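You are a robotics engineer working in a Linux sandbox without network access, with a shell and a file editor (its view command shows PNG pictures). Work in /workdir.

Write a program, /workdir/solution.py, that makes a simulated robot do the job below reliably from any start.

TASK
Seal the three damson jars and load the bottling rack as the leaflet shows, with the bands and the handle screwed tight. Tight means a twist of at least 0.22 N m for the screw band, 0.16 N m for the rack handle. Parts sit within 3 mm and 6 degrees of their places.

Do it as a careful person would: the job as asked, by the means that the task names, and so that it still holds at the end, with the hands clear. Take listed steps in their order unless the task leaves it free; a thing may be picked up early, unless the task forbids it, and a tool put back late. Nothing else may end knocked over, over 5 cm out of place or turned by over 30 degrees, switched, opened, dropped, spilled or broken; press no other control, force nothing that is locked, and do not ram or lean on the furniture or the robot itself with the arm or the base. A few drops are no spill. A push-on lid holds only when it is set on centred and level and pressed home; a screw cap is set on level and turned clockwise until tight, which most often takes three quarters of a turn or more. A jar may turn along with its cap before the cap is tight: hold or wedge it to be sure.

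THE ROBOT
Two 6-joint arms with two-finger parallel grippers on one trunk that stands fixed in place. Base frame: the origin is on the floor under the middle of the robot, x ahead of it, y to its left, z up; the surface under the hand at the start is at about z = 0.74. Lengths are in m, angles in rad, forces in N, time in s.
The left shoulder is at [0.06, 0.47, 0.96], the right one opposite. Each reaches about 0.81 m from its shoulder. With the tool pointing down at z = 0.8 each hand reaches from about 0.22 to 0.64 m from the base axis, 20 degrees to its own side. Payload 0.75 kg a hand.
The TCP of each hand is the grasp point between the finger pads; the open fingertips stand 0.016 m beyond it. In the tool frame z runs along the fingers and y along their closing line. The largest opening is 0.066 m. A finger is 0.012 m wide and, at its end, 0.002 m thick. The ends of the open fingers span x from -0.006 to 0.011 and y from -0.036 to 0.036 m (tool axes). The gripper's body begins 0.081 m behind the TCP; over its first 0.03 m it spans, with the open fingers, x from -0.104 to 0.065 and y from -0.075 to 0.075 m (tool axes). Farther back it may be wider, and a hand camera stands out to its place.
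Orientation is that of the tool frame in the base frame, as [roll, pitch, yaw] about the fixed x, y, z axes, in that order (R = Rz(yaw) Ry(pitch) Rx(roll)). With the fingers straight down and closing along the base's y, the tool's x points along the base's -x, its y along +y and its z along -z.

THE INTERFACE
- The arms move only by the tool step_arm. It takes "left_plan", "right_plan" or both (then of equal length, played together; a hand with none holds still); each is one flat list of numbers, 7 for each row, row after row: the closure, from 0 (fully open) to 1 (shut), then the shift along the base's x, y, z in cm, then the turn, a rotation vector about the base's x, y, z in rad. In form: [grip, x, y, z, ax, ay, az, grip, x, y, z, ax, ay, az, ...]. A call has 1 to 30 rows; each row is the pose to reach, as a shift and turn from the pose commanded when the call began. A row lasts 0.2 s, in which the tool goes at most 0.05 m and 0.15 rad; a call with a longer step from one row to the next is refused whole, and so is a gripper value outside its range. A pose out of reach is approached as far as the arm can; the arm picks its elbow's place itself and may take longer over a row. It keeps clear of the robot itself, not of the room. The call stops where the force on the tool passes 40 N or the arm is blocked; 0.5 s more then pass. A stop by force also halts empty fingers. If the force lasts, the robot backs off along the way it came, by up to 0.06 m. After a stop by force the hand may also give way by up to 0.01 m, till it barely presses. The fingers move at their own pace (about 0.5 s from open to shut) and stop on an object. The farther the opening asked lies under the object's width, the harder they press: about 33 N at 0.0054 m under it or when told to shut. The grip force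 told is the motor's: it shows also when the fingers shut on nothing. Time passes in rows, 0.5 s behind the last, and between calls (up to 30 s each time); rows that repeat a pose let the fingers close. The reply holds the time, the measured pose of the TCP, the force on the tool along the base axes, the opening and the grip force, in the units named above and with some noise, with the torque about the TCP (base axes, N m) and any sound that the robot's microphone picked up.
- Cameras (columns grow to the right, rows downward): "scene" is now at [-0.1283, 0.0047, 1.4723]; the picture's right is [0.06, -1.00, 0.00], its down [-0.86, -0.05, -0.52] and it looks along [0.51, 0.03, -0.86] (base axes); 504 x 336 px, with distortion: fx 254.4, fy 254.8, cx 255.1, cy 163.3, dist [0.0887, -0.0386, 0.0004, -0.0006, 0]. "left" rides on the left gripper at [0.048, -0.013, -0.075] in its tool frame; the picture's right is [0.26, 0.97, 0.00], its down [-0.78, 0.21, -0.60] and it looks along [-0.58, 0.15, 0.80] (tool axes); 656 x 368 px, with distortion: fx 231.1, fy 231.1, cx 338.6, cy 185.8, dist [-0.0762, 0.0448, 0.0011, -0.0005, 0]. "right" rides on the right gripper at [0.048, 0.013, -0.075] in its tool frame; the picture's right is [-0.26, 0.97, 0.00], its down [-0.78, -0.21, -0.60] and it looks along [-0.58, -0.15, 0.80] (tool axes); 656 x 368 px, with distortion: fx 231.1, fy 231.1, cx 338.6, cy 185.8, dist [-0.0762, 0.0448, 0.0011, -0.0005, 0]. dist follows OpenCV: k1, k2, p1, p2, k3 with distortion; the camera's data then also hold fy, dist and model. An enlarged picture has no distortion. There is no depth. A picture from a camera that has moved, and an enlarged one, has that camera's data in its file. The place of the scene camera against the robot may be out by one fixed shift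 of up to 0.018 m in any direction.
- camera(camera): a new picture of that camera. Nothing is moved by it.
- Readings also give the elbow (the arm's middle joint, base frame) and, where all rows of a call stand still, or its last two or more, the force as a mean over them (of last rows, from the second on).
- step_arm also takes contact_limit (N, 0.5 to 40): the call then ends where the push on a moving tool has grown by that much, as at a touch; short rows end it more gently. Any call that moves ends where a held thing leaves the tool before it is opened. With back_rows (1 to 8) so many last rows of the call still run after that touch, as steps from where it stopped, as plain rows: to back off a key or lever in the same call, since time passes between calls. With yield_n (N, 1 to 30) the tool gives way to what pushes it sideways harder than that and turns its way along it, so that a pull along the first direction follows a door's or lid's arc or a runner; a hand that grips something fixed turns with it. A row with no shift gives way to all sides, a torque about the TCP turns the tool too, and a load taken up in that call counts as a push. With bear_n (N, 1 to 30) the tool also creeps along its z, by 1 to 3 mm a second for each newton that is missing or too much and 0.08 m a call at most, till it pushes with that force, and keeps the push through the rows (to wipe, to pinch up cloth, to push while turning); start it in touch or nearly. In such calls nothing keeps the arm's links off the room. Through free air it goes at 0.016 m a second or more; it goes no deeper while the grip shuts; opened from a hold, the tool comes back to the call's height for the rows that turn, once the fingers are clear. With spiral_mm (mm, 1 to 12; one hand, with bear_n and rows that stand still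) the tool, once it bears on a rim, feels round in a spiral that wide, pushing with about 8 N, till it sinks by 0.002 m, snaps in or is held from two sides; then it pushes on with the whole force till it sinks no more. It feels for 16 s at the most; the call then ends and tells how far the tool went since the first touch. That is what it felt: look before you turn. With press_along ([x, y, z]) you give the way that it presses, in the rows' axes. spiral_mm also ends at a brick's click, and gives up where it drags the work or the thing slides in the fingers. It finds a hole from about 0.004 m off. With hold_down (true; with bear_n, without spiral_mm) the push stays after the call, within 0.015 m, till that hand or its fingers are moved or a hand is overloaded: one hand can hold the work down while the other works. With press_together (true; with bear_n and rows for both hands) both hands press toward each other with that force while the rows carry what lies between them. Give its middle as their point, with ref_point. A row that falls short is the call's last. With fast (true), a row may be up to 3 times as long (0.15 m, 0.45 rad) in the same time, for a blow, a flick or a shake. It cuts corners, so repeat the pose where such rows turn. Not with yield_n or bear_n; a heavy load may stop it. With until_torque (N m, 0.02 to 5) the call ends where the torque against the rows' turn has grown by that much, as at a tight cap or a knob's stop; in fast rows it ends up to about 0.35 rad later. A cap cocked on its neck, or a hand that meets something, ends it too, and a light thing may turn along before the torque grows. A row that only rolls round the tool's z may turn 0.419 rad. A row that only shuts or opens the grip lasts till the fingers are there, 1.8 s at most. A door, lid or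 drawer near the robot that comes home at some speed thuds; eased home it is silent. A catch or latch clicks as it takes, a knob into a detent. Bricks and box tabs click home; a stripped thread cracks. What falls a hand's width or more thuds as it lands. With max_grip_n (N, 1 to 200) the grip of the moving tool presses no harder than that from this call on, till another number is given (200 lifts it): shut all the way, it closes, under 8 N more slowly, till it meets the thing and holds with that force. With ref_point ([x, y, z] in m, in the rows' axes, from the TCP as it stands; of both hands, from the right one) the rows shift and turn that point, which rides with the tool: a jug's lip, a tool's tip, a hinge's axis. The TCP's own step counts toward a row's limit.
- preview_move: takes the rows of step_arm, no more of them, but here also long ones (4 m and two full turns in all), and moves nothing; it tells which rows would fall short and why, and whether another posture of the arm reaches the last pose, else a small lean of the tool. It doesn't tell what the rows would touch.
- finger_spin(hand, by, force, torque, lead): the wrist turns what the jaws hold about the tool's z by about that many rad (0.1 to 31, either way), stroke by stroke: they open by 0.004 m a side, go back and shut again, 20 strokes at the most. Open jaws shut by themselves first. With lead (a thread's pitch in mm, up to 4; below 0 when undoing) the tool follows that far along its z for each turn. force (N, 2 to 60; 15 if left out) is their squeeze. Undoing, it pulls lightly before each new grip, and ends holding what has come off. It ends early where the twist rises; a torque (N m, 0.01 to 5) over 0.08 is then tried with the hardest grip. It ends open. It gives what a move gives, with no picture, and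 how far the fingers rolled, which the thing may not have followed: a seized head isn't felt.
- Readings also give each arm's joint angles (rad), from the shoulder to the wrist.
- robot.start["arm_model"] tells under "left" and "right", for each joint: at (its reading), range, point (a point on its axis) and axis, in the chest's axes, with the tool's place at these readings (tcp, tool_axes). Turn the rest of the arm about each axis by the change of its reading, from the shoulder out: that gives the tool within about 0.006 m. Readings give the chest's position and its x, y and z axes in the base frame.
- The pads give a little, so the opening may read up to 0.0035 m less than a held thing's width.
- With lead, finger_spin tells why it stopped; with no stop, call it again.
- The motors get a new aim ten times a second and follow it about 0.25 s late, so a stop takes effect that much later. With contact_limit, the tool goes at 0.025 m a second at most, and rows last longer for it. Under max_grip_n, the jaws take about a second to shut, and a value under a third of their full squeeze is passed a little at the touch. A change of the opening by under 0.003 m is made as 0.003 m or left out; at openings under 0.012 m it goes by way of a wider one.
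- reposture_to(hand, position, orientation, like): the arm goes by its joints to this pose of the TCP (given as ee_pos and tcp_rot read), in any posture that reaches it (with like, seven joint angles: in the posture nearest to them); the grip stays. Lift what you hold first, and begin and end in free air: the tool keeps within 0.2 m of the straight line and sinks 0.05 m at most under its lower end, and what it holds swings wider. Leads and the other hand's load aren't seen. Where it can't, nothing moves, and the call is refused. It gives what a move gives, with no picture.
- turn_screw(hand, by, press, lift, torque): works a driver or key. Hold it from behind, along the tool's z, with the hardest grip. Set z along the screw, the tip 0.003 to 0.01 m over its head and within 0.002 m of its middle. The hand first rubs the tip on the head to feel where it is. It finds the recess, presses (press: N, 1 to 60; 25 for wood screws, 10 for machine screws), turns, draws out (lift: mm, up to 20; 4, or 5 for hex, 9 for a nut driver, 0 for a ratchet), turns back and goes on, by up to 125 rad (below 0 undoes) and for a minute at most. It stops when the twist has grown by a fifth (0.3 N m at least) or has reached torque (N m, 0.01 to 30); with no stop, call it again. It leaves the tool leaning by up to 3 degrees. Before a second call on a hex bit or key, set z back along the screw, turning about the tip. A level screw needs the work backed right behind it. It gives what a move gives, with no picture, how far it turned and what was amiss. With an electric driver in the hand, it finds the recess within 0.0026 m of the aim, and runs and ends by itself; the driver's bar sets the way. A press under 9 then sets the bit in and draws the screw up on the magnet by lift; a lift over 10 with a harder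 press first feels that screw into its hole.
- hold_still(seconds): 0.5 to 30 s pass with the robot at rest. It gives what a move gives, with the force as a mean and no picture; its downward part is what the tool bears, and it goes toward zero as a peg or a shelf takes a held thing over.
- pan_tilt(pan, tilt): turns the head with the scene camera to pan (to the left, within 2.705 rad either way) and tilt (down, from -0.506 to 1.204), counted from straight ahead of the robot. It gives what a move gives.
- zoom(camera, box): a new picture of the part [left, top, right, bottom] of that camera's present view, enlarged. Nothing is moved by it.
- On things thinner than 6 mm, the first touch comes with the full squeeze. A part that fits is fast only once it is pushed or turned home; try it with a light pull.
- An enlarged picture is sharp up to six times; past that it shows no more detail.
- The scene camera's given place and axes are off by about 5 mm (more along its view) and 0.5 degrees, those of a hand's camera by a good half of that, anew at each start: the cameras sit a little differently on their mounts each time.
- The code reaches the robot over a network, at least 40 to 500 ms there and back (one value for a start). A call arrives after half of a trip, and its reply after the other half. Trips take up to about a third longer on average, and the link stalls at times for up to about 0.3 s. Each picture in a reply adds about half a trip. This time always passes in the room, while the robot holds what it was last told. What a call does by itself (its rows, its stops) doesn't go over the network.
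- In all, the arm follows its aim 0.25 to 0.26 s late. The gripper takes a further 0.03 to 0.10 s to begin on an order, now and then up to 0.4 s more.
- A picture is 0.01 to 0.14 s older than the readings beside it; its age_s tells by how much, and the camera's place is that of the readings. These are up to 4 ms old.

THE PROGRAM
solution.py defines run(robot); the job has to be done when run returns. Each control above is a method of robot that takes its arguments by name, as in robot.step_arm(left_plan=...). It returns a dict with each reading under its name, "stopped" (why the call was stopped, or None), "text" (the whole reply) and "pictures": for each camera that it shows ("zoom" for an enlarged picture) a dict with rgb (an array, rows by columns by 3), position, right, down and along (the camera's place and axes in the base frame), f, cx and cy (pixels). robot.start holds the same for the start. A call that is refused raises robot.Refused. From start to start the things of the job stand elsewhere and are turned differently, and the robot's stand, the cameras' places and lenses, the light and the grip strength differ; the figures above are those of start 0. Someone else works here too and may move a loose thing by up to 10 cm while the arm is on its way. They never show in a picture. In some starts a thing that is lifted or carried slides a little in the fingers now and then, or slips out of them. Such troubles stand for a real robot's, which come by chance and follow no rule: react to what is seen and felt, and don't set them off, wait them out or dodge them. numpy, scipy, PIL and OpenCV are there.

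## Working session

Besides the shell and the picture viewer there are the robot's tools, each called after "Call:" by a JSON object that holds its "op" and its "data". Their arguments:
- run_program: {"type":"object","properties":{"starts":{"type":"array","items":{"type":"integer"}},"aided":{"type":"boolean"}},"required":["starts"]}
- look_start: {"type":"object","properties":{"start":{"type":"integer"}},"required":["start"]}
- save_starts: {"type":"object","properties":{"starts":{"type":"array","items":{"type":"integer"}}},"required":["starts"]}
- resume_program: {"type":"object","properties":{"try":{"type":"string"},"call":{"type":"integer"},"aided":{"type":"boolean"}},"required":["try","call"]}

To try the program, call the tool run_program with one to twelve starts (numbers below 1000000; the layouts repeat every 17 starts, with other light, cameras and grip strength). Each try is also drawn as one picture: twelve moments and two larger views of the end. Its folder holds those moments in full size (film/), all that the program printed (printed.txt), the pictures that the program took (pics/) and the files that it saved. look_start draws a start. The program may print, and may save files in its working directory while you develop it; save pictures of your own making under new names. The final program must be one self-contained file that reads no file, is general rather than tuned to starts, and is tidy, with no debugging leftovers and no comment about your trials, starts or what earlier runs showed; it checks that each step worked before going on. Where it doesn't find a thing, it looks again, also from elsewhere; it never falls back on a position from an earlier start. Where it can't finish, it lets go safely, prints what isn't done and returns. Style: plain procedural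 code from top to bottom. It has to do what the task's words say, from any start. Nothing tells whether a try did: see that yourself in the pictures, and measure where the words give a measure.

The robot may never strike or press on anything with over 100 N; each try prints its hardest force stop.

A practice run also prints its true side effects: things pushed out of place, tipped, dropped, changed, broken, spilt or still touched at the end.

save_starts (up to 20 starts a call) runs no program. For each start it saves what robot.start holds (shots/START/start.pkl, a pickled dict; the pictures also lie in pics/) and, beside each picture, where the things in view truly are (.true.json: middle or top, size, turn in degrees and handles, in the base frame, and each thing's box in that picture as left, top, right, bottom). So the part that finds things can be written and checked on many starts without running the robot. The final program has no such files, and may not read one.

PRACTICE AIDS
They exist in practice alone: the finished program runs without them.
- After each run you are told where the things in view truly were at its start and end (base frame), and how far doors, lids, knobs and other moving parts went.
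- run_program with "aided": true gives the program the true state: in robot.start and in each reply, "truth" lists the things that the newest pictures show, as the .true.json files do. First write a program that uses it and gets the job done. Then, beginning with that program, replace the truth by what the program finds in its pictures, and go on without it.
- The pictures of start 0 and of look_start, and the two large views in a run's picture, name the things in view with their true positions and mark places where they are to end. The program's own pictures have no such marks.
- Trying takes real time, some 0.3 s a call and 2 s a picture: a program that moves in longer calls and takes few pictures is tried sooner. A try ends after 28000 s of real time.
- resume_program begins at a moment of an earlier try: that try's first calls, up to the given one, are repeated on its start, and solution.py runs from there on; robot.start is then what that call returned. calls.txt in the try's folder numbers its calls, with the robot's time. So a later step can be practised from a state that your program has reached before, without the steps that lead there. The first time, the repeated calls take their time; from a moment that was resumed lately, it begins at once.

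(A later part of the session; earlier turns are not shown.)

```bash
cd /workdir && cat src/e_space.py src/f_look.py
```

```text
# ---------------------------------------------------------------- free space

PAD = 0.0023  # the middle of the fingertips lies this far along the tool's x
TIP = 0.016
DECK = (np.array([-0.1, 0.0, 0.7]), EYE), np.array([0.272, 0.8, 0.135])
WALL = (np.array([0.4, -0.82, 1.0]), EYE), np.array([1.0, 0.2, 1.0])
PARK = np.array([0.0, -0.28, 1.85, 0.0, 1.57, 0.0])


def finger_section(back, width, side):
    """The corners of a finger's cross-section this far (mm) behind its tip, in the tool's frame."""
    return [(x / 1e3, side * (width / 2 + y / 1e3), TIP - back / 1e3)
            for x in (-2.6 - 0.385 * back, 7.1 + 0.25 * back) for y in (0.1 * back, min(1.7 + 0.5 * back, 27))]


def hand_spheres(width):
    """Spheres (x, y, z, radius in the tool's frame) that cover the gripper, its camera and the wrist."""
    spheres = []
    for side in (-1, 1):
        for back in (0, 4, 9, 15, 22, 30, 39, 49, 60, 72):
            a, b, c, d = np.array(finger_section(back, width, side))
            spheres += [(*p, 0.0) for p in (a, b, c, d, (a + c) / 2, (b + d) / 2)]
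    body = [(0, y, -85, 23) for y in (-56, -28, 0, 28, 56)] + [(52, y, -82, 17) for y in (-14, 14)]
    body += [(30, 0, -95, 22), (-50, 0, -110, 29), (-80, 0, -112, 31)] + [(0, 0, z, 38) for z in (-120, -160, -200)]
    return np.vstack([spheres, np.array(body) / 1e3])


def part_spheres(kind):
    """Points over a part's outside, as spheres of no size in its own frame."""
    rims = [r * heading(a) + z * UP for _, _, _, r, z0, z1, _ in SHAPE[kind]
            for z in np.linspace(z0, z1, int((z1 - z0) / 0.015) + 2)
            for a in np.linspace(0, 2 * np.pi, 12 if r > 0.01 else 4, endpoint=False)]
    return np.column_stack([rims, np.zeros(len(rims))])


def carried(pose, spheres):
    return np.column_stack([pose[0] + spheres[:, :3] @ pose[1].T, spheres[:, 3]])


def gap_to_part(spheres, kind, pose):
    """The least distance from the spheres to a part; below zero they are in it."""
    P = (spheres[:, :3] - pose[0]) @ pose[1]
    x, y, r_in, r_out, z0, z1 = np.array([t[:6] for t in SHAPE[kind]]).T[:, :, None]
    r = np.hypot(P[:, 0] - x, P[:, 1] - y)
    dr, dz = np.maximum(r - r_out, np.where(r_in > 0.01, r_in - r, -1)), np.maximum(z0 - P[:, 2], P[:, 2] - z1)
    outside = np.hypot(np.maximum(dr, 0), np.maximum(dz, 0))
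    return float((outside + np.minimum(np.maximum(dr, dz), 0) - spheres[:, 3]).min())


def gap_to_box(spheres, pose, half):
    d = np.abs((spheres[:, :3] - pose[0]) @ pose[1]) - half
    return float((np.linalg.norm(np.maximum(d, 0), axis=1) + np.minimum(d.max(1), 0) - spheres[:, 3]).min())


def gap_to_boxes(spheres, *names):
    return min([1.0] + [gap_to_box(spheres, *box) for name in names for box in WORLD["boxes"].get(name, ())])


def gap(spheres, skip=(), enough=0.03):
    """The least distance, up to enough, from the spheres to the things on the table and the room around it."""
    low, high = spheres[:, :3].min(0) - 0.04 - enough, spheres[:, :3].max(0) + 0.04 + enough
    gaps = [enough, gap_to_box(spheres, *DECK), gap_to_box(spheres, *WALL), gap_to_boxes(spheres, *WORLD["boxes"])]
    for part in WORLD["parts"]:
        p = part["pose"][0]
        if not part.get("hand") and not any(part is other for other in skip):
            if (p > low - SIZE[part["kind"]]).all() and (p < high + SIZE[part["kind"]]).all():
                gaps.append(gap_to_part(spheres, part["kind"], part["pose"]))
    return min(gaps)


def headroom(spheres):
    return float((spheres[:, 2] - spheres[:, 3]).min()) - TABLE


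def arm_spheres(hand, q, tool_spheres):
    """Spheres over the forearm and all that the tool carries, at readings q."""
    elbow, wrist = chain(hand, q)[3][2:4]
    forearm = [(*(elbow + share * (wrist - elbow)), 0.04) for share in (0.0, 0.25, 0.5, 0.75)]
    return np.vstack([carried(tool_pose(hand, q), tool_spheres), forearm])


def tool_spheres(hand):
    """The gripper as it is, with the part it holds."""
    spheres, part = hand_spheres(ARM[hand]["width"]), ARM[hand]["held"]
    return spheres if part is None else np.vstack([spheres, carried(part["grip"], part_spheres(part["kind"]))])


def raised(hand, q, height):
    """Joint angles that lift the tool straight up, or where that is out of reach, by the shoulder."""
    pose = tool_pose(hand, q)
    higher = joints_for(hand, shifted(pose, height * UP))
    if higher is not None and np.abs(higher - q).max() < 0.8:
        return higher
    return q - np.array([0, height / max(0.25, norm((pose[0] - SHOULDER[hand])[:2])), 0, 0, 0, 0])


def upright(hand, q):
    """Joint angles like q at which a jar in the hand is upright."""
    part = ARM[hand]["held"]
    if part is None or part["kind"] != "jar":
        return q
    p, R = tool_pose(hand, q)
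    level = joints_for(hand, (p, swing(R @ part["grip"][1][:, 2], UP) @ R))
    return level if level is not None and np.abs(level - q).max() < 1.0 else q


def joint_path(hand, stations):
    """Steps of a row's length from one set of joint angles to the next."""
    path = []
    for a, b in zip(stations, stations[1:]):
        n = int(max(norm(forward(hand, b)[0] - forward(hand, a)[0]) / 0.03, np.abs(b - a).max() / 0.12)) + 1
        path += [upright(hand, a + (b - a) * (i + 1) / n) for i in range(n)]
    return path


def climb(hand, q, level):
    """Joint angles from q straight up, step by step, till the tool is at this level over the table."""
    way = [q]
    while tool_pose(hand, way[-1])[0][2] < TABLE + level and len(way) < 16:
        way.append(raised(hand, way[-1], 0.025))
    return way


def travel(hand, goal):
    """Take the arm to joint angles goal, over whatever stands in the way."""
    if ARM[hand]["lost"]:
        recover_command(hand)
    start, spheres, best = ARM[hand]["q"], tool_spheres(hand), (-np.inf, None)

    def room(q):
        around = arm_spheres(hand, q, spheres)
        return min(gap(around), headroom(around))

    ends = [(tool_pose(hand, q)[0], min(room(q), 0.02) - 0.002) for q in (start, goal)]
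    for level in (0.0, 0.06, 0.1, 0.14, 0.18, 0.22, 0.26, 0.3, 0.34):
        up, down = climb(hand, start, level), climb(hand, goal, level)[::-1]
        path = joint_path(hand, up + up[1:][-1:] + down[:-1][:1] + down)
        rooms = np.array([room(q) for q in path])
        needs = [min([0.02] + [need + 0.3 * norm((tool_pose(hand, q)[0] - p)[:2]) for p, need in ends]) for q in path]
        spare = (rooms - needs).min()
        if spare > best[0] and rooms.min() > min(ends[0][1], ends[1][1], 0.006) - 0.003:
            best = spare, path
        if spare >= 0:
            break
    if best[1] is None:
        raise RuntimeError(f"no free way for the {hand} arm")
    drive(hand, best[1])


def park(hand):
    goal = upright(hand, PARK)
    if np.abs(ARM[hand]["q"] - goal).max() > 0.1:
        travel(hand, goal)


# ---------------------------------------------------------------- looking with the hands' cameras

SIGHT = unit([-0.25, 0.0, 0.97])  # a line of sight, in the tool's axes, that passes well clear of the fingers


def hand_view(hand, points=None):
    """A picture from a hand's camera, enlarged to the points if any, with the camera's true pose and the fingers masked."""
    arm = ARM[hand]
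    if points is None:
        view = read_view(order("camera", camera=hand)["pictures"][hand])
    else:
        box = zoom_box(dict(arm["lens"], pose=camera_pose(hand, arm["q"])), points)
        view = read_view(order("zoom", camera=hand, box=box)["pictures"]["zoom"])
    q = inverse(hand, compose(view["pose"], invert(arm["mount"])))
    arm["q"] = view["q"] = q if q is not None and np.abs(q - arm["q"]).max() < 0.05 else arm["q"]
    view.update(pose=camera_pose(hand, view["q"]), tool=tool_pose(hand, view["q"]), hand=hand)
    mask_fingers(view, arm["width"])
    return view


def zoom_box(lens, points):
    """The part of a camera's picture, of the same proportions, that holds the points."""
    whole = np.array(lens["rgb"].shape[1::-1], float)
    pixels = np.clip(project(lens, points), 0, whole)
    half = whole / 2 * np.clip((np.ptp(pixels, axis=0) / whole).max(), 0.2, 1)
    centre = np.clip((pixels.min(0) + pixels.max(0)) / 2, half, whole - half)
    return np.r_[centre - half, centre + half].round().tolist()


def surroundings(kind, pose, margin):
    """Points around a part, a margin away from it."""
    points = carried(pose, part_spheres(kind))[:, :3]
    return np.vstack([points + margin * d for d in np.vstack([EYE, -EYE])])


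def mask_fingers(view, width):
    mask = np.zeros(view["mask"].shape, np.uint8)
    p, R = view["tool"]
    for side in (-1, 1):
        for near, far in ((0, 15), (15, 30), (30, 44), (44, 52), (52, 64), (64, 75)):
            corners = np.array(finger_section(near, width, side) + finger_section(far, width, side))
            corners[:, 0] *= np.where(corners[:, 2] < -0.03, 1.15, 1)
            pixels = np.clip(project(view, p + corners @ R.T), -4000, 4000).astype(np.int32)
            cv2.fillConvexPoly(mask, cv2.convexHull(pixels), 1)
    rim = int(0.006 * view["fx"]) + 2
    view["mask"] = cv2.dilate(mask, np.ones((2 * rim + 1, 2 * rim + 1), np.uint8)) > 0


def finger_edges(width):
    """Points on the fingers' outlines near their tips, with tangents and outward directions, in the tool's frame."""
    rows = []
    for s in (-1, 1):
        front, back = np.array([0.0071, s * width / 2, TIP]), np.array([-0.0026, s * width / 2, TIP])
        for start, along, outward, n in ((front, back - front, (0, -s, 1), 8),
                                         (front + [0, s * 0.0017, 0], (0.0042, s * 0.0079, -0.0196), (1, s, 1), 12),
                                         (back, (-0.0101, s * 0.0028, -0.0264), (-1, -s, 0), 12)):
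            rows += [np.r_[start + np.array(along) * (i + 1) / (n + 1), unit(along), unit(outward)] for i in range(n)]
    return np.split(np.array(rows), 3, axis=1)


def calibrate_fingers(hand, views):
    """Find where the open fingers lie from the camera, which sits a little off its given place."""
    arm, centre = ARM[hand], TIP * UP
    P, tangent, outward = finger_edges(arm["width"])
    views = [dict(view, pose=arm["mount"], mask=np.zeros_like(view["mask"])) for view in views]

    def edges_at(motion):
        p, R = moved((np.zeros(3), EYE), centre, motion)
        return [(view, -np.ones(3) / 3, p + P @ R.T) + image_edges(view, p + P @ R.T, tangent @ R.T, outward @ R.T)
                for view in views]

    fit = refine(edges_at, centre, [0.004] * 3 + [0.004] * 3, np.zeros(6), 0.006)
    if fit["good"] < 0.5:
        raise RuntimeError(f"the {hand} fingers are not seen")
    arm["fingers"] = compose(invert(arm["mount"]), moved((np.zeros(3), EYE), centre, fit["motion"]))


def viewpoints(hand, target, distance, height, tries=200):
    """Joint angles from which a hand's camera sees the target at this distance, the gripper staying this high."""
    random, found, spheres = np.random.default_rng(0), [], tool_spheres(hand)
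    outward = np.arctan2(*(target - SHOULDER[hand])[1::-1])
    for veer, lean, spin in random.uniform([-0.7, -0.5, -1.6], [0.7, 0.8, 1.6], (tries, 3)):
        R = rz(outward + veer) @ ry(-lean) @ rz(spin) @ DOWN
        q = joints_for(hand, (target - R @ (distance * SIGHT + ARM[hand]["mount"][0]), R), 0.06)
        if q is not None:
            around = arm_spheres(hand, q, spheres)
            if headroom(around) > height and gap(around) > 0.025:
                found.append(q)
    return found


def rack_sighting(hand, view, search):
    """The rack's pose in the camera's frame, with the weights (a 6 by 6 root of information) of its errors; or None."""
    fit = align([view], [("rack", WORLD["rack"]["pose"])], [0.03] * 3 + [0.08] * 3, search, reach=0.003,
                roll=0.1 if search > 0.02 else 0.0)
    if fit["good"] < 0.4 or fit["count"] < 80:
        return None
    axes = np.kron(np.eye(2), view["pose"][1])
    scatter = np.linalg.inv(axes.T @ fit["info"] @ axes + np.eye(6)) + np.diag([0.0003 ** 2] * 3 + [0.002 ** 2] * 3)
    return hand, view["q"], compose(invert(view["pose"]), fit["pose"]), np.linalg.cholesky(np.linalg.inv(scatter)).T


def solve_errors(sightings):
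    """The arms' errors and the rack's place that explain all sightings best."""
    p, R = WORLD["rack"]["pose"]

    def unpack(x):
        errors = {hand: x[3 + 24 * i:27 + 24 * i] * ERROR_SPREAD for i, hand in enumerate(SIDE)}
        return errors, (p + [0.03 * x[0], 0.03 * x[1], 0], rz(0.2 * x[2]) @ R)

    def misses(x):
        (errors, rack), out = unpack(x), [x]
        for hand, q, seen, weights in sightings:
            expected = compose(invert(camera_pose(hand, q, errors[hand])), rack)
            out.append(weights @ np.r_[middle("rack", expected) - middle("rack", seen),
                                       cv2.Rodrigues(expected[1] @ seen[1].T)[0].ravel()])
        return np.concatenate(out)

    start = np.concatenate([np.zeros(3)] + [ARM[hand]["errors"] / ERROR_SPREAD for hand in SIDE])
    best = least_squares(misses, start, max_nfev=4)
    best = least_squares(misses, best.x, loss="soft_l1", f_scale=2.0, max_nfev=6)
    errors, WORLD["rack"]["pose"] = unpack(best.x)
    for hand in SIDE:
        ARM[hand]["errors"] = errors[hand]
    return np.abs(best.fun[51:]).reshape(-1, 6).mean(1)


def calibrate_arm(hand, sightings):
    """Look at the rack from postures far apart and learn where the arm's camera and fingers truly are."""
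    target, views, visited = middle("rack", WORLD["rack"]["pose"]), [], []
    choices = viewpoints(hand, target, 0.29, 0.14) + viewpoints(hand, target, 0.23, 0.125)
    for _ in range(min(12, len(choices))):
        seen = sum(sighting[0] == hand for sighting in sightings)
        if seen == 7:
            break
        if seen:
            q = max(choices, key=lambda q: min(norm((q - other) * [3, 2, 2, 1, 1.5, 0.6]) for other in visited))
        else:
            q = sorted(choices, key=lambda q: abs(q[3]) + abs(q[5]) - q[4])[len(visited)]
        visited.append(q)
        travel(hand, q)
        view = hand_view(hand)
        views.append(view)
        if len(views) <= 3:
            calibrate_fingers(hand, views)
            view["tool"] = tool_pose(hand, view["q"])
            mask_fingers(view, ARM[hand]["width"])
        sighting = rack_sighting(hand, view, 0.05 if seen < 3 else 0.02)
        if sighting:
            sightings.append(sighting)
            solve_errors(sightings)
    if sum(sighting[0] == hand for sighting in sightings) < 4:
        raise RuntimeError(f"the {hand} camera does not find the rack")
    park(hand)


def table_grid(step, height=0.0):
    """Points over the part of the table that the arms can work on."""
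    x, y = np.meshgrid(np.arange(0.19, 0.77, step), np.arange(-0.6, 0.69, step))
    return np.dstack([x, y, np.full_like(x, TABLE + height)])


def joined_view(camera, lens, points, times):
    """Enlarged pictures of all the points, put together into one; lens is a plain picture from that camera."""
    whole, pixels = np.array(lens["rgb"].shape[1::-1], float), project(lens, points)
    pixels = pixels[((pixels > 0) & (pixels < whole)).all(1)]
    size, low, high = whole / times, pixels.min(0), pixels.max(0)
    counts, tiles = np.ceil((high - low) / (size - 5)).astype(int), []
    for cell in np.ndindex(*counts):
        corner = np.clip((low + high - size) / 2 + (cell - (counts - 1) / 2) * (size - 5), 0, whole - size)
        if ((pixels > corner + 3) & (pixels < corner + size - 3)).all(1).any():
            tiles.append(order("zoom", camera=camera, box=np.r_[corner, corner + size].tolist())["pictures"]["zoom"])
    f = times * lens["fx"]
    spans = [(np.array([[0, 0], tile["rgb"].shape[1::-1]]) - [tile["cx"], tile["cy"]]) * f / tile["f"] for tile in tiles]
    centre = -np.min(spans, axis=(0, 1))
    cols, rows = (np.max(spans, axis=(0, 1)) + centre).astype(int)
    rgb, filled = np.zeros((rows, cols, 3), np.uint8), np.zeros((rows, cols), bool)
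    for tile, span in zip(tiles, spans):
        warp = np.column_stack([np.eye(2) * f / tile["f"], span[0] + centre])
        inside = cv2.warpAffine(np.ones(tile["rgb"].shape[:2], np.float32), warp, (cols, rows)) > 0.999
        laid, shared = cv2.warpAffine(np.asarray(tile["rgb"]), warp, (cols, rows)), inside & filled
        gain = (rgb[shared].sum(0) + 1.0) / (laid[shared].sum(0) + 1.0)
        rgb[inside] = np.minimum(gain * laid[inside], 255)
        filled |= inside
    view = read_view(dict(tiles[-1], rgb=rgb, f=f, fy=f, cx=centre[0], cy=centre[1]))
    view["mask"] = cv2.dilate(np.uint8(~filled), np.ones((9, 9), np.uint8)) > 0
    return view


def scene_view():
    """The whole table, enlarged, from the head."""
    for hand in SIDE:
        park(hand)
    lens = read_view(order("camera", camera="scene")["pictures"]["scene"])
    return joined_view("scene", lens, np.vstack([*table_grid(0.02), *table_grid(0.02, 0.11)]), 5)
```

```bash
cd /workdir && cat src/h_plan.py
```

```text
# ---------------------------------------------------------------- choosing grips

STROKE_STEP = np.pi / 24
REGRIP_COST = 5.0
UPRIGHT = (0, 12, -12, 24, -24, 35, -35, 45, -45, 55)
LYING = (0, 10, 20, 30, 35, -35, 45, -45, 55, -55, 65, -65, 78, -78, 90, -90, 110, -110)
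# Where a part is held: height on it (mm), width there (mm), how far off its axis (mm), how far behind the fingertips
# (mm), a cost, and the angles (degrees) between the tool and the part's axis.
HOLDS = {
    "jar": [(79, 53, 0, 7, 0, UPRIGHT)],
    "ring": [(1.2, 5, 23.5, 4.4, 0, UPRIGHT), (1.2, 5, -23.5, 4.4, 0, UPRIGHT)],
    "lid": [(5, 52, 0, 4.2, 0, UPRIGHT)],
    "band": [(15, 60, 0, 8, 0, UPRIGHT)],
    "handle": [(117, 34, 0, 7, 0, LYING), (83, 15, 0, 4, 1, (70, -70, 90, -90, 110, -110))],
    "thermometer": [(91.5, 42, 0, 7, 0, LYING), (66, 4.5, 0, 5, 1, (70, -70, 90, -90, 110, -110, 128, -128, 136, -136)),
                    (45, 4.5, 0, 6, 1, (150, -150, 165, -165))],
}
# What a part sits on, how high over that part's foot, and how deep it goes over or into it.
BASE = {"jar": "rack", "ring": "jar", "lid": "jar", "band": "jar", "handle": "rack", "thermometer": "handle"}
SEAT = {"jar": 0.004, "ring": 0.084, "lid": 0.0868, "band": 0.0806, "handle": 0.024, "thermometer": 0.05}
DEPTH = {"jar": 0.022, "ring": 0.008, "lid": 0.0055, "band": 0.017, "handle": 0.01, "thermometer": 0.085}
SEAT_LEAN = {"handle": 21, "thermometer": 36}


def pad_point(up, below):
    """The middle of the finger's face where it stands this far above its lowest corner, up being a tool direction."""
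    rim = np.array([finger_section(back, 0, 1)[corner] for back, corner in ((40, 0), (0, 0), (0, 2), (40, 2))])
    heights = rim @ up - (rim @ up).min() - below
    cuts = [a + (b - a) * p / (p - q) for a, b, p, q in zip(rim, rim[1:], heights, heights[1:]) if p * q < 0]
    return np.mean(cuts, axis=0) * [1, 0, 1]


def grips(kind):
    """The ways to hold a part; "pose" is the part's pose in the tool's frame."""
    found = []
    for height, width, aside, back, cost, leans in HOLDS[kind]:
        for lean in np.radians(leans):
            R = (ry(-lean) @ DOWN).T
            pad = np.array([PAD - 0.07e-3 * back, 0, TIP - back / 1e3])
            if kind in ("ring", "lid"):
                pad = pad_point(R[:, 2], back / 1e3)
            found.append({"pose": (pad - R @ [0, aside / 1e3, height / 1e3], R), "pad": pad, "lean": lean,
                          "cost": cost + 0.15 * (lean < 0),
                          "width": width / 1e3, "opening": min(MAX_OPENING, (width + (8 if width < 20 else 16)) / 1e3)})
    return found


def way_out(tool):
    """The direction in which open fingers come and go."""
    return unit(UP - tool[1][:, 2])


def posture_cost(q):
    """Stretched, twisted and nearly singular postures are less exact."""
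    limits = np.exp(-(np.minimum(q - JOINT_MIN, JOINT_MAX - q)) / 0.12).sum()
    return float(limits + 2 * np.exp((JOINT_MIN[2] - q[2]) / 0.3) + 0.25 * q[3] ** 2 + 0.02 * q[5] ** 2)


def tool_at(pose, grip, spin):
    return compose((pose[0], pose[1] @ rz(spin)), invert(grip["pose"]))


def stance_cost(hand, tool, spheres, skip, bound=np.inf, rise=0.02):
    """How awkward it is to have the tool there and to come and go; infinite where it cannot be done."""
    askew = 6 * tool[1][2, 1] ** 2
    q = joints_for(hand, tool, 0.02) if tool[1][2, 2] < -0.4 and askew < bound else None
    if q is None or posture_cost(q) + askew > bound:
        return np.inf
    around = arm_spheres(hand, q, spheres)
    solid = around[around[:, 3] > 0]
    room = min(gap(around, skip, 0.015), gap(solid, skip, 0.02) - 0.004, headroom(solid) - 0.004)
    out = joints_for(hand, shifted(tool, 0.035 * way_out(tool)), 0.02)
    up = joints_for(hand, shifted(tool, rise * UP), 0.02)
    if room < 0.001 or headroom(around) < -0.004 or out is None or up is None or np.abs(up - q).max() > 1:
        return np.inf
    for share in (0.5, 1):
        room = min(room, gap(around + np.r_[0.035 * share * way_out(tool), 0], skip, 0.015))
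    cost = max(posture_cost(q), posture_cost(up)) + 2.5 * np.exp(-room / 0.004) + askew
    return cost if room > 0.001 else np.inf


def spins(pose):
    """Turns about a part's axis that are worth trying; the first has the jaws level."""
    axis = pose[1][:, 2]
    if abs(axis[2]) > 0.985:
        return np.arange(24) * np.pi / 12
    level = pose[1].T @ cross(UP, axis)
    first = np.arctan2(level[1], level[0]) - np.pi / 2
    return [first + half + off for off in (0, 0.2, -0.2, 0.35, -0.35, 0.5, -0.5, 0.6, -0.6) for half in (0, np.pi)]


def best_stance(hand, pose, grip, skip, rise=0.02):
    """The cost and tool pose of the best way to have the jaws round a part that has this pose."""
    spheres, best = hand_spheres(grip["opening"]), (np.inf, None)
    for spin in spins(pose):
        tool = tool_at(pose, grip, spin)
        cost = stance_cost(hand, tool, spheres, skip, best[0], rise)
        if cost < best[0]:
            best = cost, tool
    return best


def stances(kind, pose, skip, rise=0.02):
    """For each hand and grip (by its number) that can be had at this pose, the cost."""
    found = {}
    for hand in SIDE:
        if norm((pose[0] - SHOULDER[hand])[:2]) < 0.8 + HEIGHT[kind]:
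            for number, grip in enumerate(grips(kind)):
                cost, tool = best_stance(hand, pose, grip, skip, rise)
                if tool is not None:
                    cost += grip["cost"] + WORLD["mishaps"].count((kind, hand, number))
                    found[hand, number] = cost + 1.5 * (1 + tool[1][2, 2])
    return found


def best_stroke(hand, pose, grip, skip):
    """Tool poses, a step apart, along the longest clockwise turn of a part that this grip can make."""
    spheres, run, best = hand_spheres(grip["opening"]), [], []
    tools = [tool_at(pose, grip, -i * STROKE_STEP) for i in range(round(2 * np.pi / STROKE_STEP))]
    free = [stance_cost(hand, tool, spheres, skip, 3.0) < np.inf for tool in tools]
    for tool, usable in zip(2 * tools, 2 * free):
        if not usable or run and np.abs(joints_for(hand, tool) - joints_for(hand, run[-1])).max() > 3 * STROKE_STEP:
            run = []
        run = run + [tool] if usable else []
        best = max(best, run, key=len)
    return best


# ---------------------------------------------------------------- choosing the next move

def loose(*kinds):
    return [part for part in WORLD["parts"] if not part.get("done") and (part["kind"] in kinds or not kinds)]


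def stack(place):
    """The parts that are in a cup (0, 1, 2) or on the stud (3)."""
    return [part for part in WORLD["parts"] if part.get("place") == place]


def open_places(kind):
    """The places that are ready for a part of this kind."""
    before = {"jar": 0, "ring": 1, "lid": 2, "band": 3, "handle": 0, "thermometer": 1}[kind]
    places = (3,) if kind in ("handle", "thermometer") else (0, 1, 2)
    return [place for place in places if sum(bool(part.get("done")) for part in stack(place)) == before]


def base_of(kind, place):
    return WORLD["rack"] if BASE[kind] == "rack" else next(part for part in stack(place) if part["kind"] == BASE[kind])


def seat_of(kind, place):
    p, R = base_of(kind, place)["pose"]
    return p + R @ (SEAT[kind] * UP + (CUPS[place] if kind == "jar" else 0)), EYE


def lying_on(part):
    """The loose parts that lie over this one."""
    def covered(a, b):
        eye = a["pose"][0] + 50 * UP
        p, R = b["pose"]
        return hidden(R.T @ (eye - p), (outline(a["kind"], a["pose"], eye, 0.002)[0] - p) @ R, SHAPE[b["kind"]]).sum()

    return [other for other in loose() if other is not part and covered(part, other) > covered(other, part)]


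def resting_poses(part):
    """Poses in which a part can be put down on the bare table: some for each arm and some for both."""
    kind, table = part["kind"], WORLD["table"]
    spots = [p for p in table_grid(0.02).reshape(-1, 3) if cv2.pointPolygonTest(table, p[:2].tolist(), True) > 0.02]
    room = np.array([gap(np.r_[p + 0.008 * UP, 0][None], [part], 0.1) for p in spots])
    far = np.array([[norm((p - SHOULDER[hand])[:2]) for hand in SIDE] for p in spots])
    chosen, poses = [], []
    for awkward in 2 * [np.abs(far[:, 0] - 0.43), np.abs(far[:, 1] - 0.43), far.max(1), 2 * far.max(1)]:
        fresh = np.array([all(norm(p - other) > 0.07 for other in chosen) for p in spots])
        chosen.append(spots[np.argmax(np.minimum(room, SIZE[kind] + 0.04) - 0.2 * awkward + fresh + (room > 0.04))])
    tilts = {"handle": (0, 88.3), "thermometer": (78, 90, 180)}.get(kind, (0,))
    for spot, tilt in itertools.product(chosen, np.radians(tilts)):
        for a in np.arange(8 if np.sin(tilt) > 0.5 else 1) * np.pi / 4:
            R = rz(a) @ ry(tilt)
            pose = np.r_[(spot - 0.7 * HEIGHT[kind] * R[:, 2])[:2], resting(kind, R)], R
            spheres = carried(pose, part_spheres(kind))
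            if gap(spheres, [part]) > 0.012 and cv2.pointPolygonTest(table, pose[0][:2].tolist(), True) > 0:
                poses.append(pose)
    return poses


def detour(part, starts, goals):
    """The cheapest way to a grip among goals by putting the part down once or twice.

    Gives its cost, and the first move: hand and grip number, and the pose to put it down in.
    """
    stops = [(pose, with_full_rack(stances, part["kind"], pose, [part])) for pose in resting_poses(part)]
    held, best = {key: (cost, key, None) for key, cost in starts.items()}, (np.inf, None, None)
    for _ in range(2):
        before, held = held, {}
        for pose, here in stops:
            shared = [key for key in here if key in before]
            if shared:
                key = min(shared, key=lambda key: before[key][0] + here[key])
                cost, first, stop = before[key]
                cramped = 60 * (0.03 - gap(carried(pose, part_spheres(part["kind"])), [part]))
                for then in here:
                    total = cost + here[key] + here[then] + cramped + REGRIP_COST
                    if total < held.get(then, (np.inf,))[0]:
                        held[then] = total, first, stop or pose
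        for key in set(held) & set(goals):
            if held[key][0] + goals[key] < best[0]:
                best = (held[key][0] + goals[key],) + held[key][1:]
    return best


def seat_stances(kind, place, part):
    """The costs of the grips that can seat a part; a long one's foot has to be in the hand camera's view."""
    found = stances(kind, seat_of(kind, place), [part] + stack(place), DEPTH[kind] + 0.015)
    leans = [np.degrees(grip["lean"]) for grip in grips(kind)]
    return {key: cost * (3 if kind == "handle" else 1.5) for key, cost in found.items()
            if kind not in SEAT_LEAN or -1 < leans[key[1]] < SEAT_LEAN[kind]}


def clearing_move(part, depth=0):
    """The move (part, hand and grip, pose) that puts a part, or first what is in its way, aside."""
    starts = stances(part["kind"], part["pose"], [part])
    if lying_on(part) or not starts:
        return unblocking_move(part, depth)
    _, key, pose = detour(part, starts, {(hand, n): 0.5 * grip["cost"] + 2 * abs(abs(grip["lean"]) - 0.8) for hand in SIDE
                                         for n, grip in enumerate(grips(part["kind"]))})
    if key is None:
        raise RuntimeError(f"the {part['kind']} cannot be put aside")
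    return part, key, pose


def unblocking_move(part, depth=0):
    """The move that takes away what lies on a part or keeps the fingers from it."""
    spheres = carried(part["pose"], part_spheres(part["kind"]))
    near = [other for other in loose() if other is not part and gap_to_part(spheres, other["kind"], other["pose"]) < 0.12]
    freeing = [some for n in (1, 2) for some in itertools.combinations(near, n)
               if not lying_on(part) and stances(part["kind"], part["pose"], [part, *some])]
    if depth > 2 or not freeing and not lying_on(part):
        raise RuntimeError(f"the {part['kind']} cannot be reached")
    return clearing_move((lying_on(part) or freeing[0])[0], depth + 1)


def with_full_rack(function, *arguments):
    """The function's result as it would be with a jar in each cup."""
    parts = WORLD["parts"]
    WORLD["parts"] = parts + [{"kind": "jar", "pose": shifted(seat_of("jar", place), 0.006 * UP), "done": True}
                              for place in open_places("jar")]
    result = function(*arguments)
    WORLD["parts"] = parts
    return result


def in_the_way(part, kind):
    """Whether a part has to go before those of this kind are loaded: it lies on the rack, or jars would shut it in."""
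    if gap_to_part(carried(part["pose"], part_spheres(part["kind"])) - [0, 0, 0.004, 0], "rack", WORLD["rack"]["pose"]) < 0:
        return True
    arguments = part["kind"], part["pose"], [part]
    return kind == "jar" and not with_full_rack(stances, *arguments) and bool(stances(*arguments))


def next_move(kind):
    """What to do next for a part of this kind: the part, the hand and grip, and a place's number or a pose to go to."""
    parts, places = loose(kind), open_places(kind)
    for other in loose():
        if other["kind"] != kind and in_the_way(other, kind):
            return clearing_move(other)
    if not parts:
        raise RuntimeError(f"no {kind} is found")
    starts = [{} if lying_on(part) else stances(kind, part["pose"], [part]) for part in parts]
    goals = [seat_stances(kind, place, parts[0]) for place in places]
    direct = {(i, j): min([(start[key] + goal[key], key) for key in start if key in goal] + [(3 * REGRIP_COST, ())])
              for i, start in enumerate(starts) for j, goal in enumerate(goals)}
    pairings = [list(zip(some, order_)) for some in itertools.permutations(range(len(parts)), min(len(parts), len(places)))
                for order_ in itertools.permutations(range(len(places)), len(some))]
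    pairs = min(pairings, key=lambda pairs: sum(direct[pair][0] for pair in pairs))
    i, j = max(pairs, key=lambda pair: (bool(starts[pair[0]]), min(goals[pair[1]].values(), default=0)))
    if not starts[i]:
        return unblocking_move(parts[i])
    cost, key = direct[i, j]
    if cost > 2 * REGRIP_COST:
        longer, first, pose = detour(parts[i], starts[i], goals[j])
        if longer < cost or not key:
            if first is None:
                raise RuntimeError(f"no way is found to bring the {kind} to its place")
            return parts[i], first, pose
    return parts[i], key, places[j]
```

```bash
cd /workdir && cat src/i_hands.py src/k_main.py
```

```text
# ---------------------------------------------------------------- taking and setting down

SQUEEZE = {"ring": 12, "lid": 25}
WEIGHT = {"jar": 2.7, "handle": 0.8}
LEAST_FIT = {"jar": 0.38, "ring": 0.45, "lid": 0.45, "band": 0.45, "handle": 0.55, "thermometer": 0.42, "rack": 0.4}


def covers_of(parts):
    """All parts but these, where they now are."""
    return [(other["kind"], compose(tool_pose(other["hand"]), other["grip"]) if other.get("hand") else other["pose"])
            for other in WORLD["parts"] if not any(other is part for part in parts)]


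def refit(view, parts, search, spread, reach=0.001, sway=0.0):
    """Find parts, which move as one, again near where they are thought to be; tells whether they are there.

    With sway (rad), a single part is also tried leaning by that much.
    """
    kind, pose, covers = parts[0]["kind"], parts[0]["pose"], covers_of(parts)
    fit = align([view], [(part["kind"], part["pose"]) for part in parts], spread, search, covers, reach)
    if sway and fit["good"] < 0.8:
        leaning = polish([view], kind, pose, search, sway, covers)
        fit = leaning if leaning["good"] > fit["good"] + 0.1 else fit
    if fit["good"] < LEAST_FIT[kind] or fit["count"] < 40:
        return False
    change = compose(fit["pose"], invert(pose))
    for part in [part for part in WORLD["parts"] if part.get("done")] if kind == "rack" else parts:
        part["pose"] = compose(change, part["pose"])
    return True


def in_sight(hand, q, kind, pose, near, reach=0.05):
    """The share of a part's edges within reach of a point that a hand's camera would see at readings q."""
    arm = ARM[hand]
    view = dict(arm["lens"], pose=camera_pose(hand, q), tool=tool_pose(hand, q), mask=np.zeros(arm["lens"]["rgb"].shape[:2], bool))
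    mask_fingers(view, arm["width"])
    held = [(arm["held"]["kind"], compose(view["tool"], arm["held"]["grip"]))] if arm["held"] else []
    covers = [other for other in others_than() if other[1] is not pose]
    every, (P, pixels, _) = seen_edges(view, kind, pose)[0], seen_edges(view, kind, pose, held + covers)
    seen = P[in_view(view, pixels, 12)]
    return (np.linalg.norm(seen - near, axis=1) < reach).sum() / ((np.linalg.norm(every - near, axis=1) < reach).sum() + 1)


def look_from(hand, tool, rises, part, near, reach=0.05):
    """Take the tool over a pose, by one of the rises, to where its camera has the best view of a part near a point."""
    spheres, choices, steps = tool_spheres(hand), [], np.linspace(-1.2e3, 1.2e3, 7) * reach
    for offset in lattice(steps, steps, 1e3 * np.array(rises)):
        q = joints_for(hand, shifted(tool, offset), 0.02)
        room = gap(arm_spheres(hand, q, spheres), (), 0.016) if q is not None and norm(offset[:2]) < 1.3 * reach else 0
        if room > 0.008:
            steep = unit(camera_pose(hand, q)[0] - near)[2]
            choices.append((in_sight(hand, q, part["kind"], part["pose"], near, reach) + 0.5 * min(steep, 0.85)
                            - 0.1 * norm(offset) / reach - 0.05 * posture_cost(q) + 15 * room, q))
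    if not choices:
        raise RuntimeError(f"the {hand} arm cannot get over the {part['kind']}")
    travel(hand, max(choices, key=lambda choice: choice[0])[1])


def stance(hand, pose, grip, skip, rise=0.02):
    tool = best_stance(hand, pose, grip, skip, rise)[1]
    if tool is None:
        raise RuntimeError(f"the {hand} hand has no room there")
    return tool


def facing(pose, grip, tool):
    """The tool pose for this grip on a part that is turned most nearly like tool."""
    R = pose[1].T @ tool[1] @ grip["pose"][1]
    return tool_at(pose, grip, np.arctan2(R[1, 0] - R[0, 1], R[0, 0] + R[1, 1]))


def holds(hand, grip):
    """Whether the jaws have stopped at the width of this grip."""
    return max(0.0015, grip["width"] - 0.005) < ARM[hand]["width"] < grip["width"] + 0.003


def reach_round(hand, part, grip, tool):
    """Look at a part from close by and bring the open jaws round it, the tool being turned about like tool."""
    kind = part["kind"]
    sway = 0.06 if kind in TILTS else 0.01
    park(OTHER[hand])
    set_jaws(hand, grip["opening"])
    for distance, search in ((0.06, 0.02), (0.022, 0.004)):
        q = joints_for(hand, shifted(tool, distance * way_out(tool)))
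        travel(hand, reachable(hand, shifted(tool, 0.035 * way_out(tool))) if q is None else q)
        view = hand_view(hand, surroundings(kind, part["pose"], search + 0.003))
        if not refit(view, [part], search, [0.01, 0.01, 0.004, sway, sway, sway]):
            raise RuntimeError(f"the {kind} is not where it was")
        tool = facing(part["pose"], grip, tool)
    settle(hand, shifted(tool, 0.02 * way_out(tool)), grip["pad"], [0.0015, 0.0015, 0.003, 0.03], 3)
    glide(hand, shifted(tool, 0.002 * UP), 0.005, free=False)
    if settle(hand, tool, grip["pad"], [0.0015, 0.0015, 0.001, 0.03], 5) > 5:
        raise RuntimeError(f"the fingers do not get round the {kind}")


def grasp(hand, part, grip, tool, force):
    """Shut the jaws on a part; gives the tool's pose just before they shut."""
    reach_round(hand, part, grip, tool)
    tool = tool_pose(hand)
    set_jaws(hand, 0, force)
    if not holds(hand, grip):
        raise RuntimeError(f"the jaws have missed the {part['kind']}")
    return tool


def lift(hand):
    """Raise the held part straight up till it is free of what it was in or round."""
    arm = ARM[hand]
    kind, pose = arm["held"]["kind"], compose(tool_pose(hand), arm["held"]["grip"])
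    points = np.vstack([carried(other[1], part_spheres(other[0])) for other in others_than()])[:, :3]
    near = points[np.linalg.norm((points - middle(kind, pose))[:, :2], axis=1) < RADIUS[kind] + 0.005]
    height = max(0.04, near[:, 2].max(initial=0) - TABLE - headroom(carried(pose, part_spheres(kind))) + 0.015)
    drive(hand, [raised(hand, arm["q"], z) for z in np.r_[0.003, 0.008, np.arange(0.015, height, 0.012), height]])


def take(hand, part, grip):
    """Grip a part and lift it; the jaws have centred it between them."""
    arm, kind = ARM[hand], part["kind"]
    tool = grasp(hand, part, grip, stance(hand, part["pose"], grip, [part]), SQUEEZE.get(kind, 200))
    p, R = compose(invert(tool), part["pose"])
    centre = p + R[:, 2] * ((grip["pad"] - p) @ R[:, 2])
    square = swing(R[:, 2], R[:, 2] * [1, 0, 1])
    part["grip"] = centre * [1, 0, 1] + grip["pose"][0] * [0, 1, 0] + square @ (p - centre), square @ R
    part["hold"], part["hand"], arm["held"], arm["weight"] = grip, hand, part, WEIGHT.get(kind, 0.2)
    lift(hand)


def see_foot(view):
    """Learn from a close picture of a long part's foot how it has swung between the fingers."""
    part = ARM[view["hand"]]["held"]
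    kind, pose, covers = part["kind"], compose(view["tool"], part["grip"]), covers_of([part])
    pad = view["tool"][0] + view["tool"][1] @ part["hold"]["pad"]
    fit = refine(lambda motion: [(view, None) + seen_edges(view, kind, moved(pose, pad, motion), covers)],
                 pad, [0.0001] * 3 + [0.01] * 3, np.zeros(6), 0.0008)
    part["grip"] = compose(invert(view["tool"]), moved(pose, pad, fit["motion"]))


def check_grip(hand, *points):
    """See how the part lies in the fingers, in a picture that also shows the points; gives that picture."""
    part = ARM[hand]["held"]
    view = hand_view(hand, np.vstack([surroundings(part["kind"], compose(tool_pose(hand), part["grip"]), 0.01), *points]))
    part["pose"] = compose(view["tool"], part["grip"])
    if part["kind"] == "jar":
        refit(view, [part], 0.0, [0.001] * 3 + [0.02] * 3)
    elif not refit(view, [part], 0.007, [0.003] * 3 + [0.08] * 3, 0.002, 0.25):
        raise RuntimeError(f"the {part['kind']} is not in the fingers as it was")
    part["grip"] = compose(invert(view["tool"]), part["pose"])
    if not holds(hand, part["hold"]):
        raise RuntimeError(f"the {part['kind']} has slipped")
    return view


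def tool_for(hand, pose, like, skip):
    """The tool pose, turned about like this one if it can be, that brings the held part to a pose."""
    part = ARM[hand]["held"]
    grip = dict(part["hold"], pose=part["grip"])
    tool = facing(pose, grip, like)
    return tool if joints_for(hand, tool, 0.01) is not None else stance(hand, pose, grip, skip)


def height_over(hand, pose):
    return compose(tool_pose(hand), ARM[hand]["held"]["grip"])[0][2] - pose[0][2]


def let_go(hand, opening):
    """Stop pressing, open the jaws and draw them away."""
    arm, tool = ARM[hand], tool_pose(hand)
    if arm["held"]:
        arm["held"].update(pose=compose(tool, arm["held"]["grip"]), hand=None)
    arm["held"], arm["weight"] = None, 0.0
    drive(hand, [arm["q"]], free=False)
    set_jaws(hand, opening)
    glide(hand, shifted(tool, 0.035 * way_out(tool)), 0.007)


def put_down(hand, pose):
    """Lay the held part on the table, and see how it has come to rest."""
    part = ARM[hand]["held"]
    tool = stance(hand, pose, part["hold"], [part])
    travel(hand, raised(hand, reachable(hand, tool), 0.05))
    check_grip(hand)
    tool = tool_for(hand, pose, tool, [part])
    glide(hand, shifted(tool, 0.008 * UP))
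    glide(hand, shifted(tool, -0.001 * UP), 0.002, free=False)
    let_go(hand, part["hold"]["opening"])
    view = hand_view(hand, surroundings(part["kind"], part["pose"], 0.02))
    if not refit(view, [part], 0.006, [0.005] * 3 + [0.08] * 3) and not inspect(part):
        raise RuntimeError(f"the {part['kind']} has not stayed where it was put")


# ---------------------------------------------------------------- the job

STEPS = ("jar", "ring", "lid", "band", "handle", "thermometer")
MOST_FAILURES = 8
TROUBLE = (RuntimeError, ValueError)


def back_off():
    """After something went wrong: get the hands clear, keeping hold of what is still in them."""
    for hand, arm in ARM.items():
        if arm["held"] and not holds(hand, arm["held"]["hold"]):
            forget(arm["held"])
            arm["held"], arm["weight"] = None, 0.0
        if not arm["held"] and arm["closure"] == 1:
            set_jaws(hand, arm["width"] + 0.012)
        if arm["lost"]:
            recover_command(hand)
        if arm["held"]:
            lift(hand)
        elif tool_pose(hand)[0][2] < TABLE + 0.2:
            drive(hand, [raised(hand, arm["q"], z) for z in (0.01, 0.025, 0.045)])


def empty_hands():
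    for hand, arm in ARM.items():
        if arm["held"]:
            part = arm["held"]
            put_down(hand, min(resting_poses(part), key=lambda pose: best_stance(hand, pose, part["hold"], [part])[0]))


def slack(kind):
    """The parts of this kind that are in their places but still have to be screwed tight."""
    return [part for part in WORLD["parts"] if part["kind"] == kind in TIGHT and part.get("done") and not part.get("tight")]


def make_move(kind):
    """Bring a part of this kind, or one that is in its way, one move further."""
    part, (hand, number), goal = next_move(kind)
    WORLD["mishaps"].append((part["kind"], hand, number))
    take(hand, part, grips(part["kind"])[number])
    (put_in if isinstance(goal, int) else put_down)(hand, goal)
    WORLD["mishaps"].pop()


def load(kind):
    """Put all parts of a kind in their places; after a failure, look at everything anew and go on."""
    failures, in_doubt = 0, missing(kind)
    for _ in range(40):
        if not slack(kind) and not open_places(kind):
            return
        try:
            if in_doubt:
                for part in slack(kind):
                    part.update(place=None, done=False)
                back_off()
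                survey()
                empty_hands()
                adopt(kind)
                in_doubt = False
            elif slack(kind):
                screw(slack(kind)[0])
            else:
                make_move(kind)
        except TROUBLE as trouble:
            failures, in_doubt = failures + 1, True
            if failures > MOST_FAILURES:
                raise
            print(f"Trying again: {trouble}.")
    raise RuntimeError(f"the {kind} does not get to its place")


def finish_safely():
    """Put down what is still held and take the hands out of the way."""
    for _ in range(4):
        try:
            back_off()
            empty_hands()
            for hand in SIDE:
                park(hand)
            return
        except TROUBLE as trouble:
            print(f"While clearing up: {trouble}.")


def run(robot):
    to_do = list(STEPS)
    try:
        start_arms(robot)
        order("pan_tilt", pan=0.08, tilt=0.9)
        get_bearings()
        survey()
        while to_do:
            load(to_do[0])
            to_do.pop(0)
    except TROUBLE as trouble:
        print(f"Giving up: {trouble}. Not done: {', '.join(to_do)}.")
    finish_safely()
```

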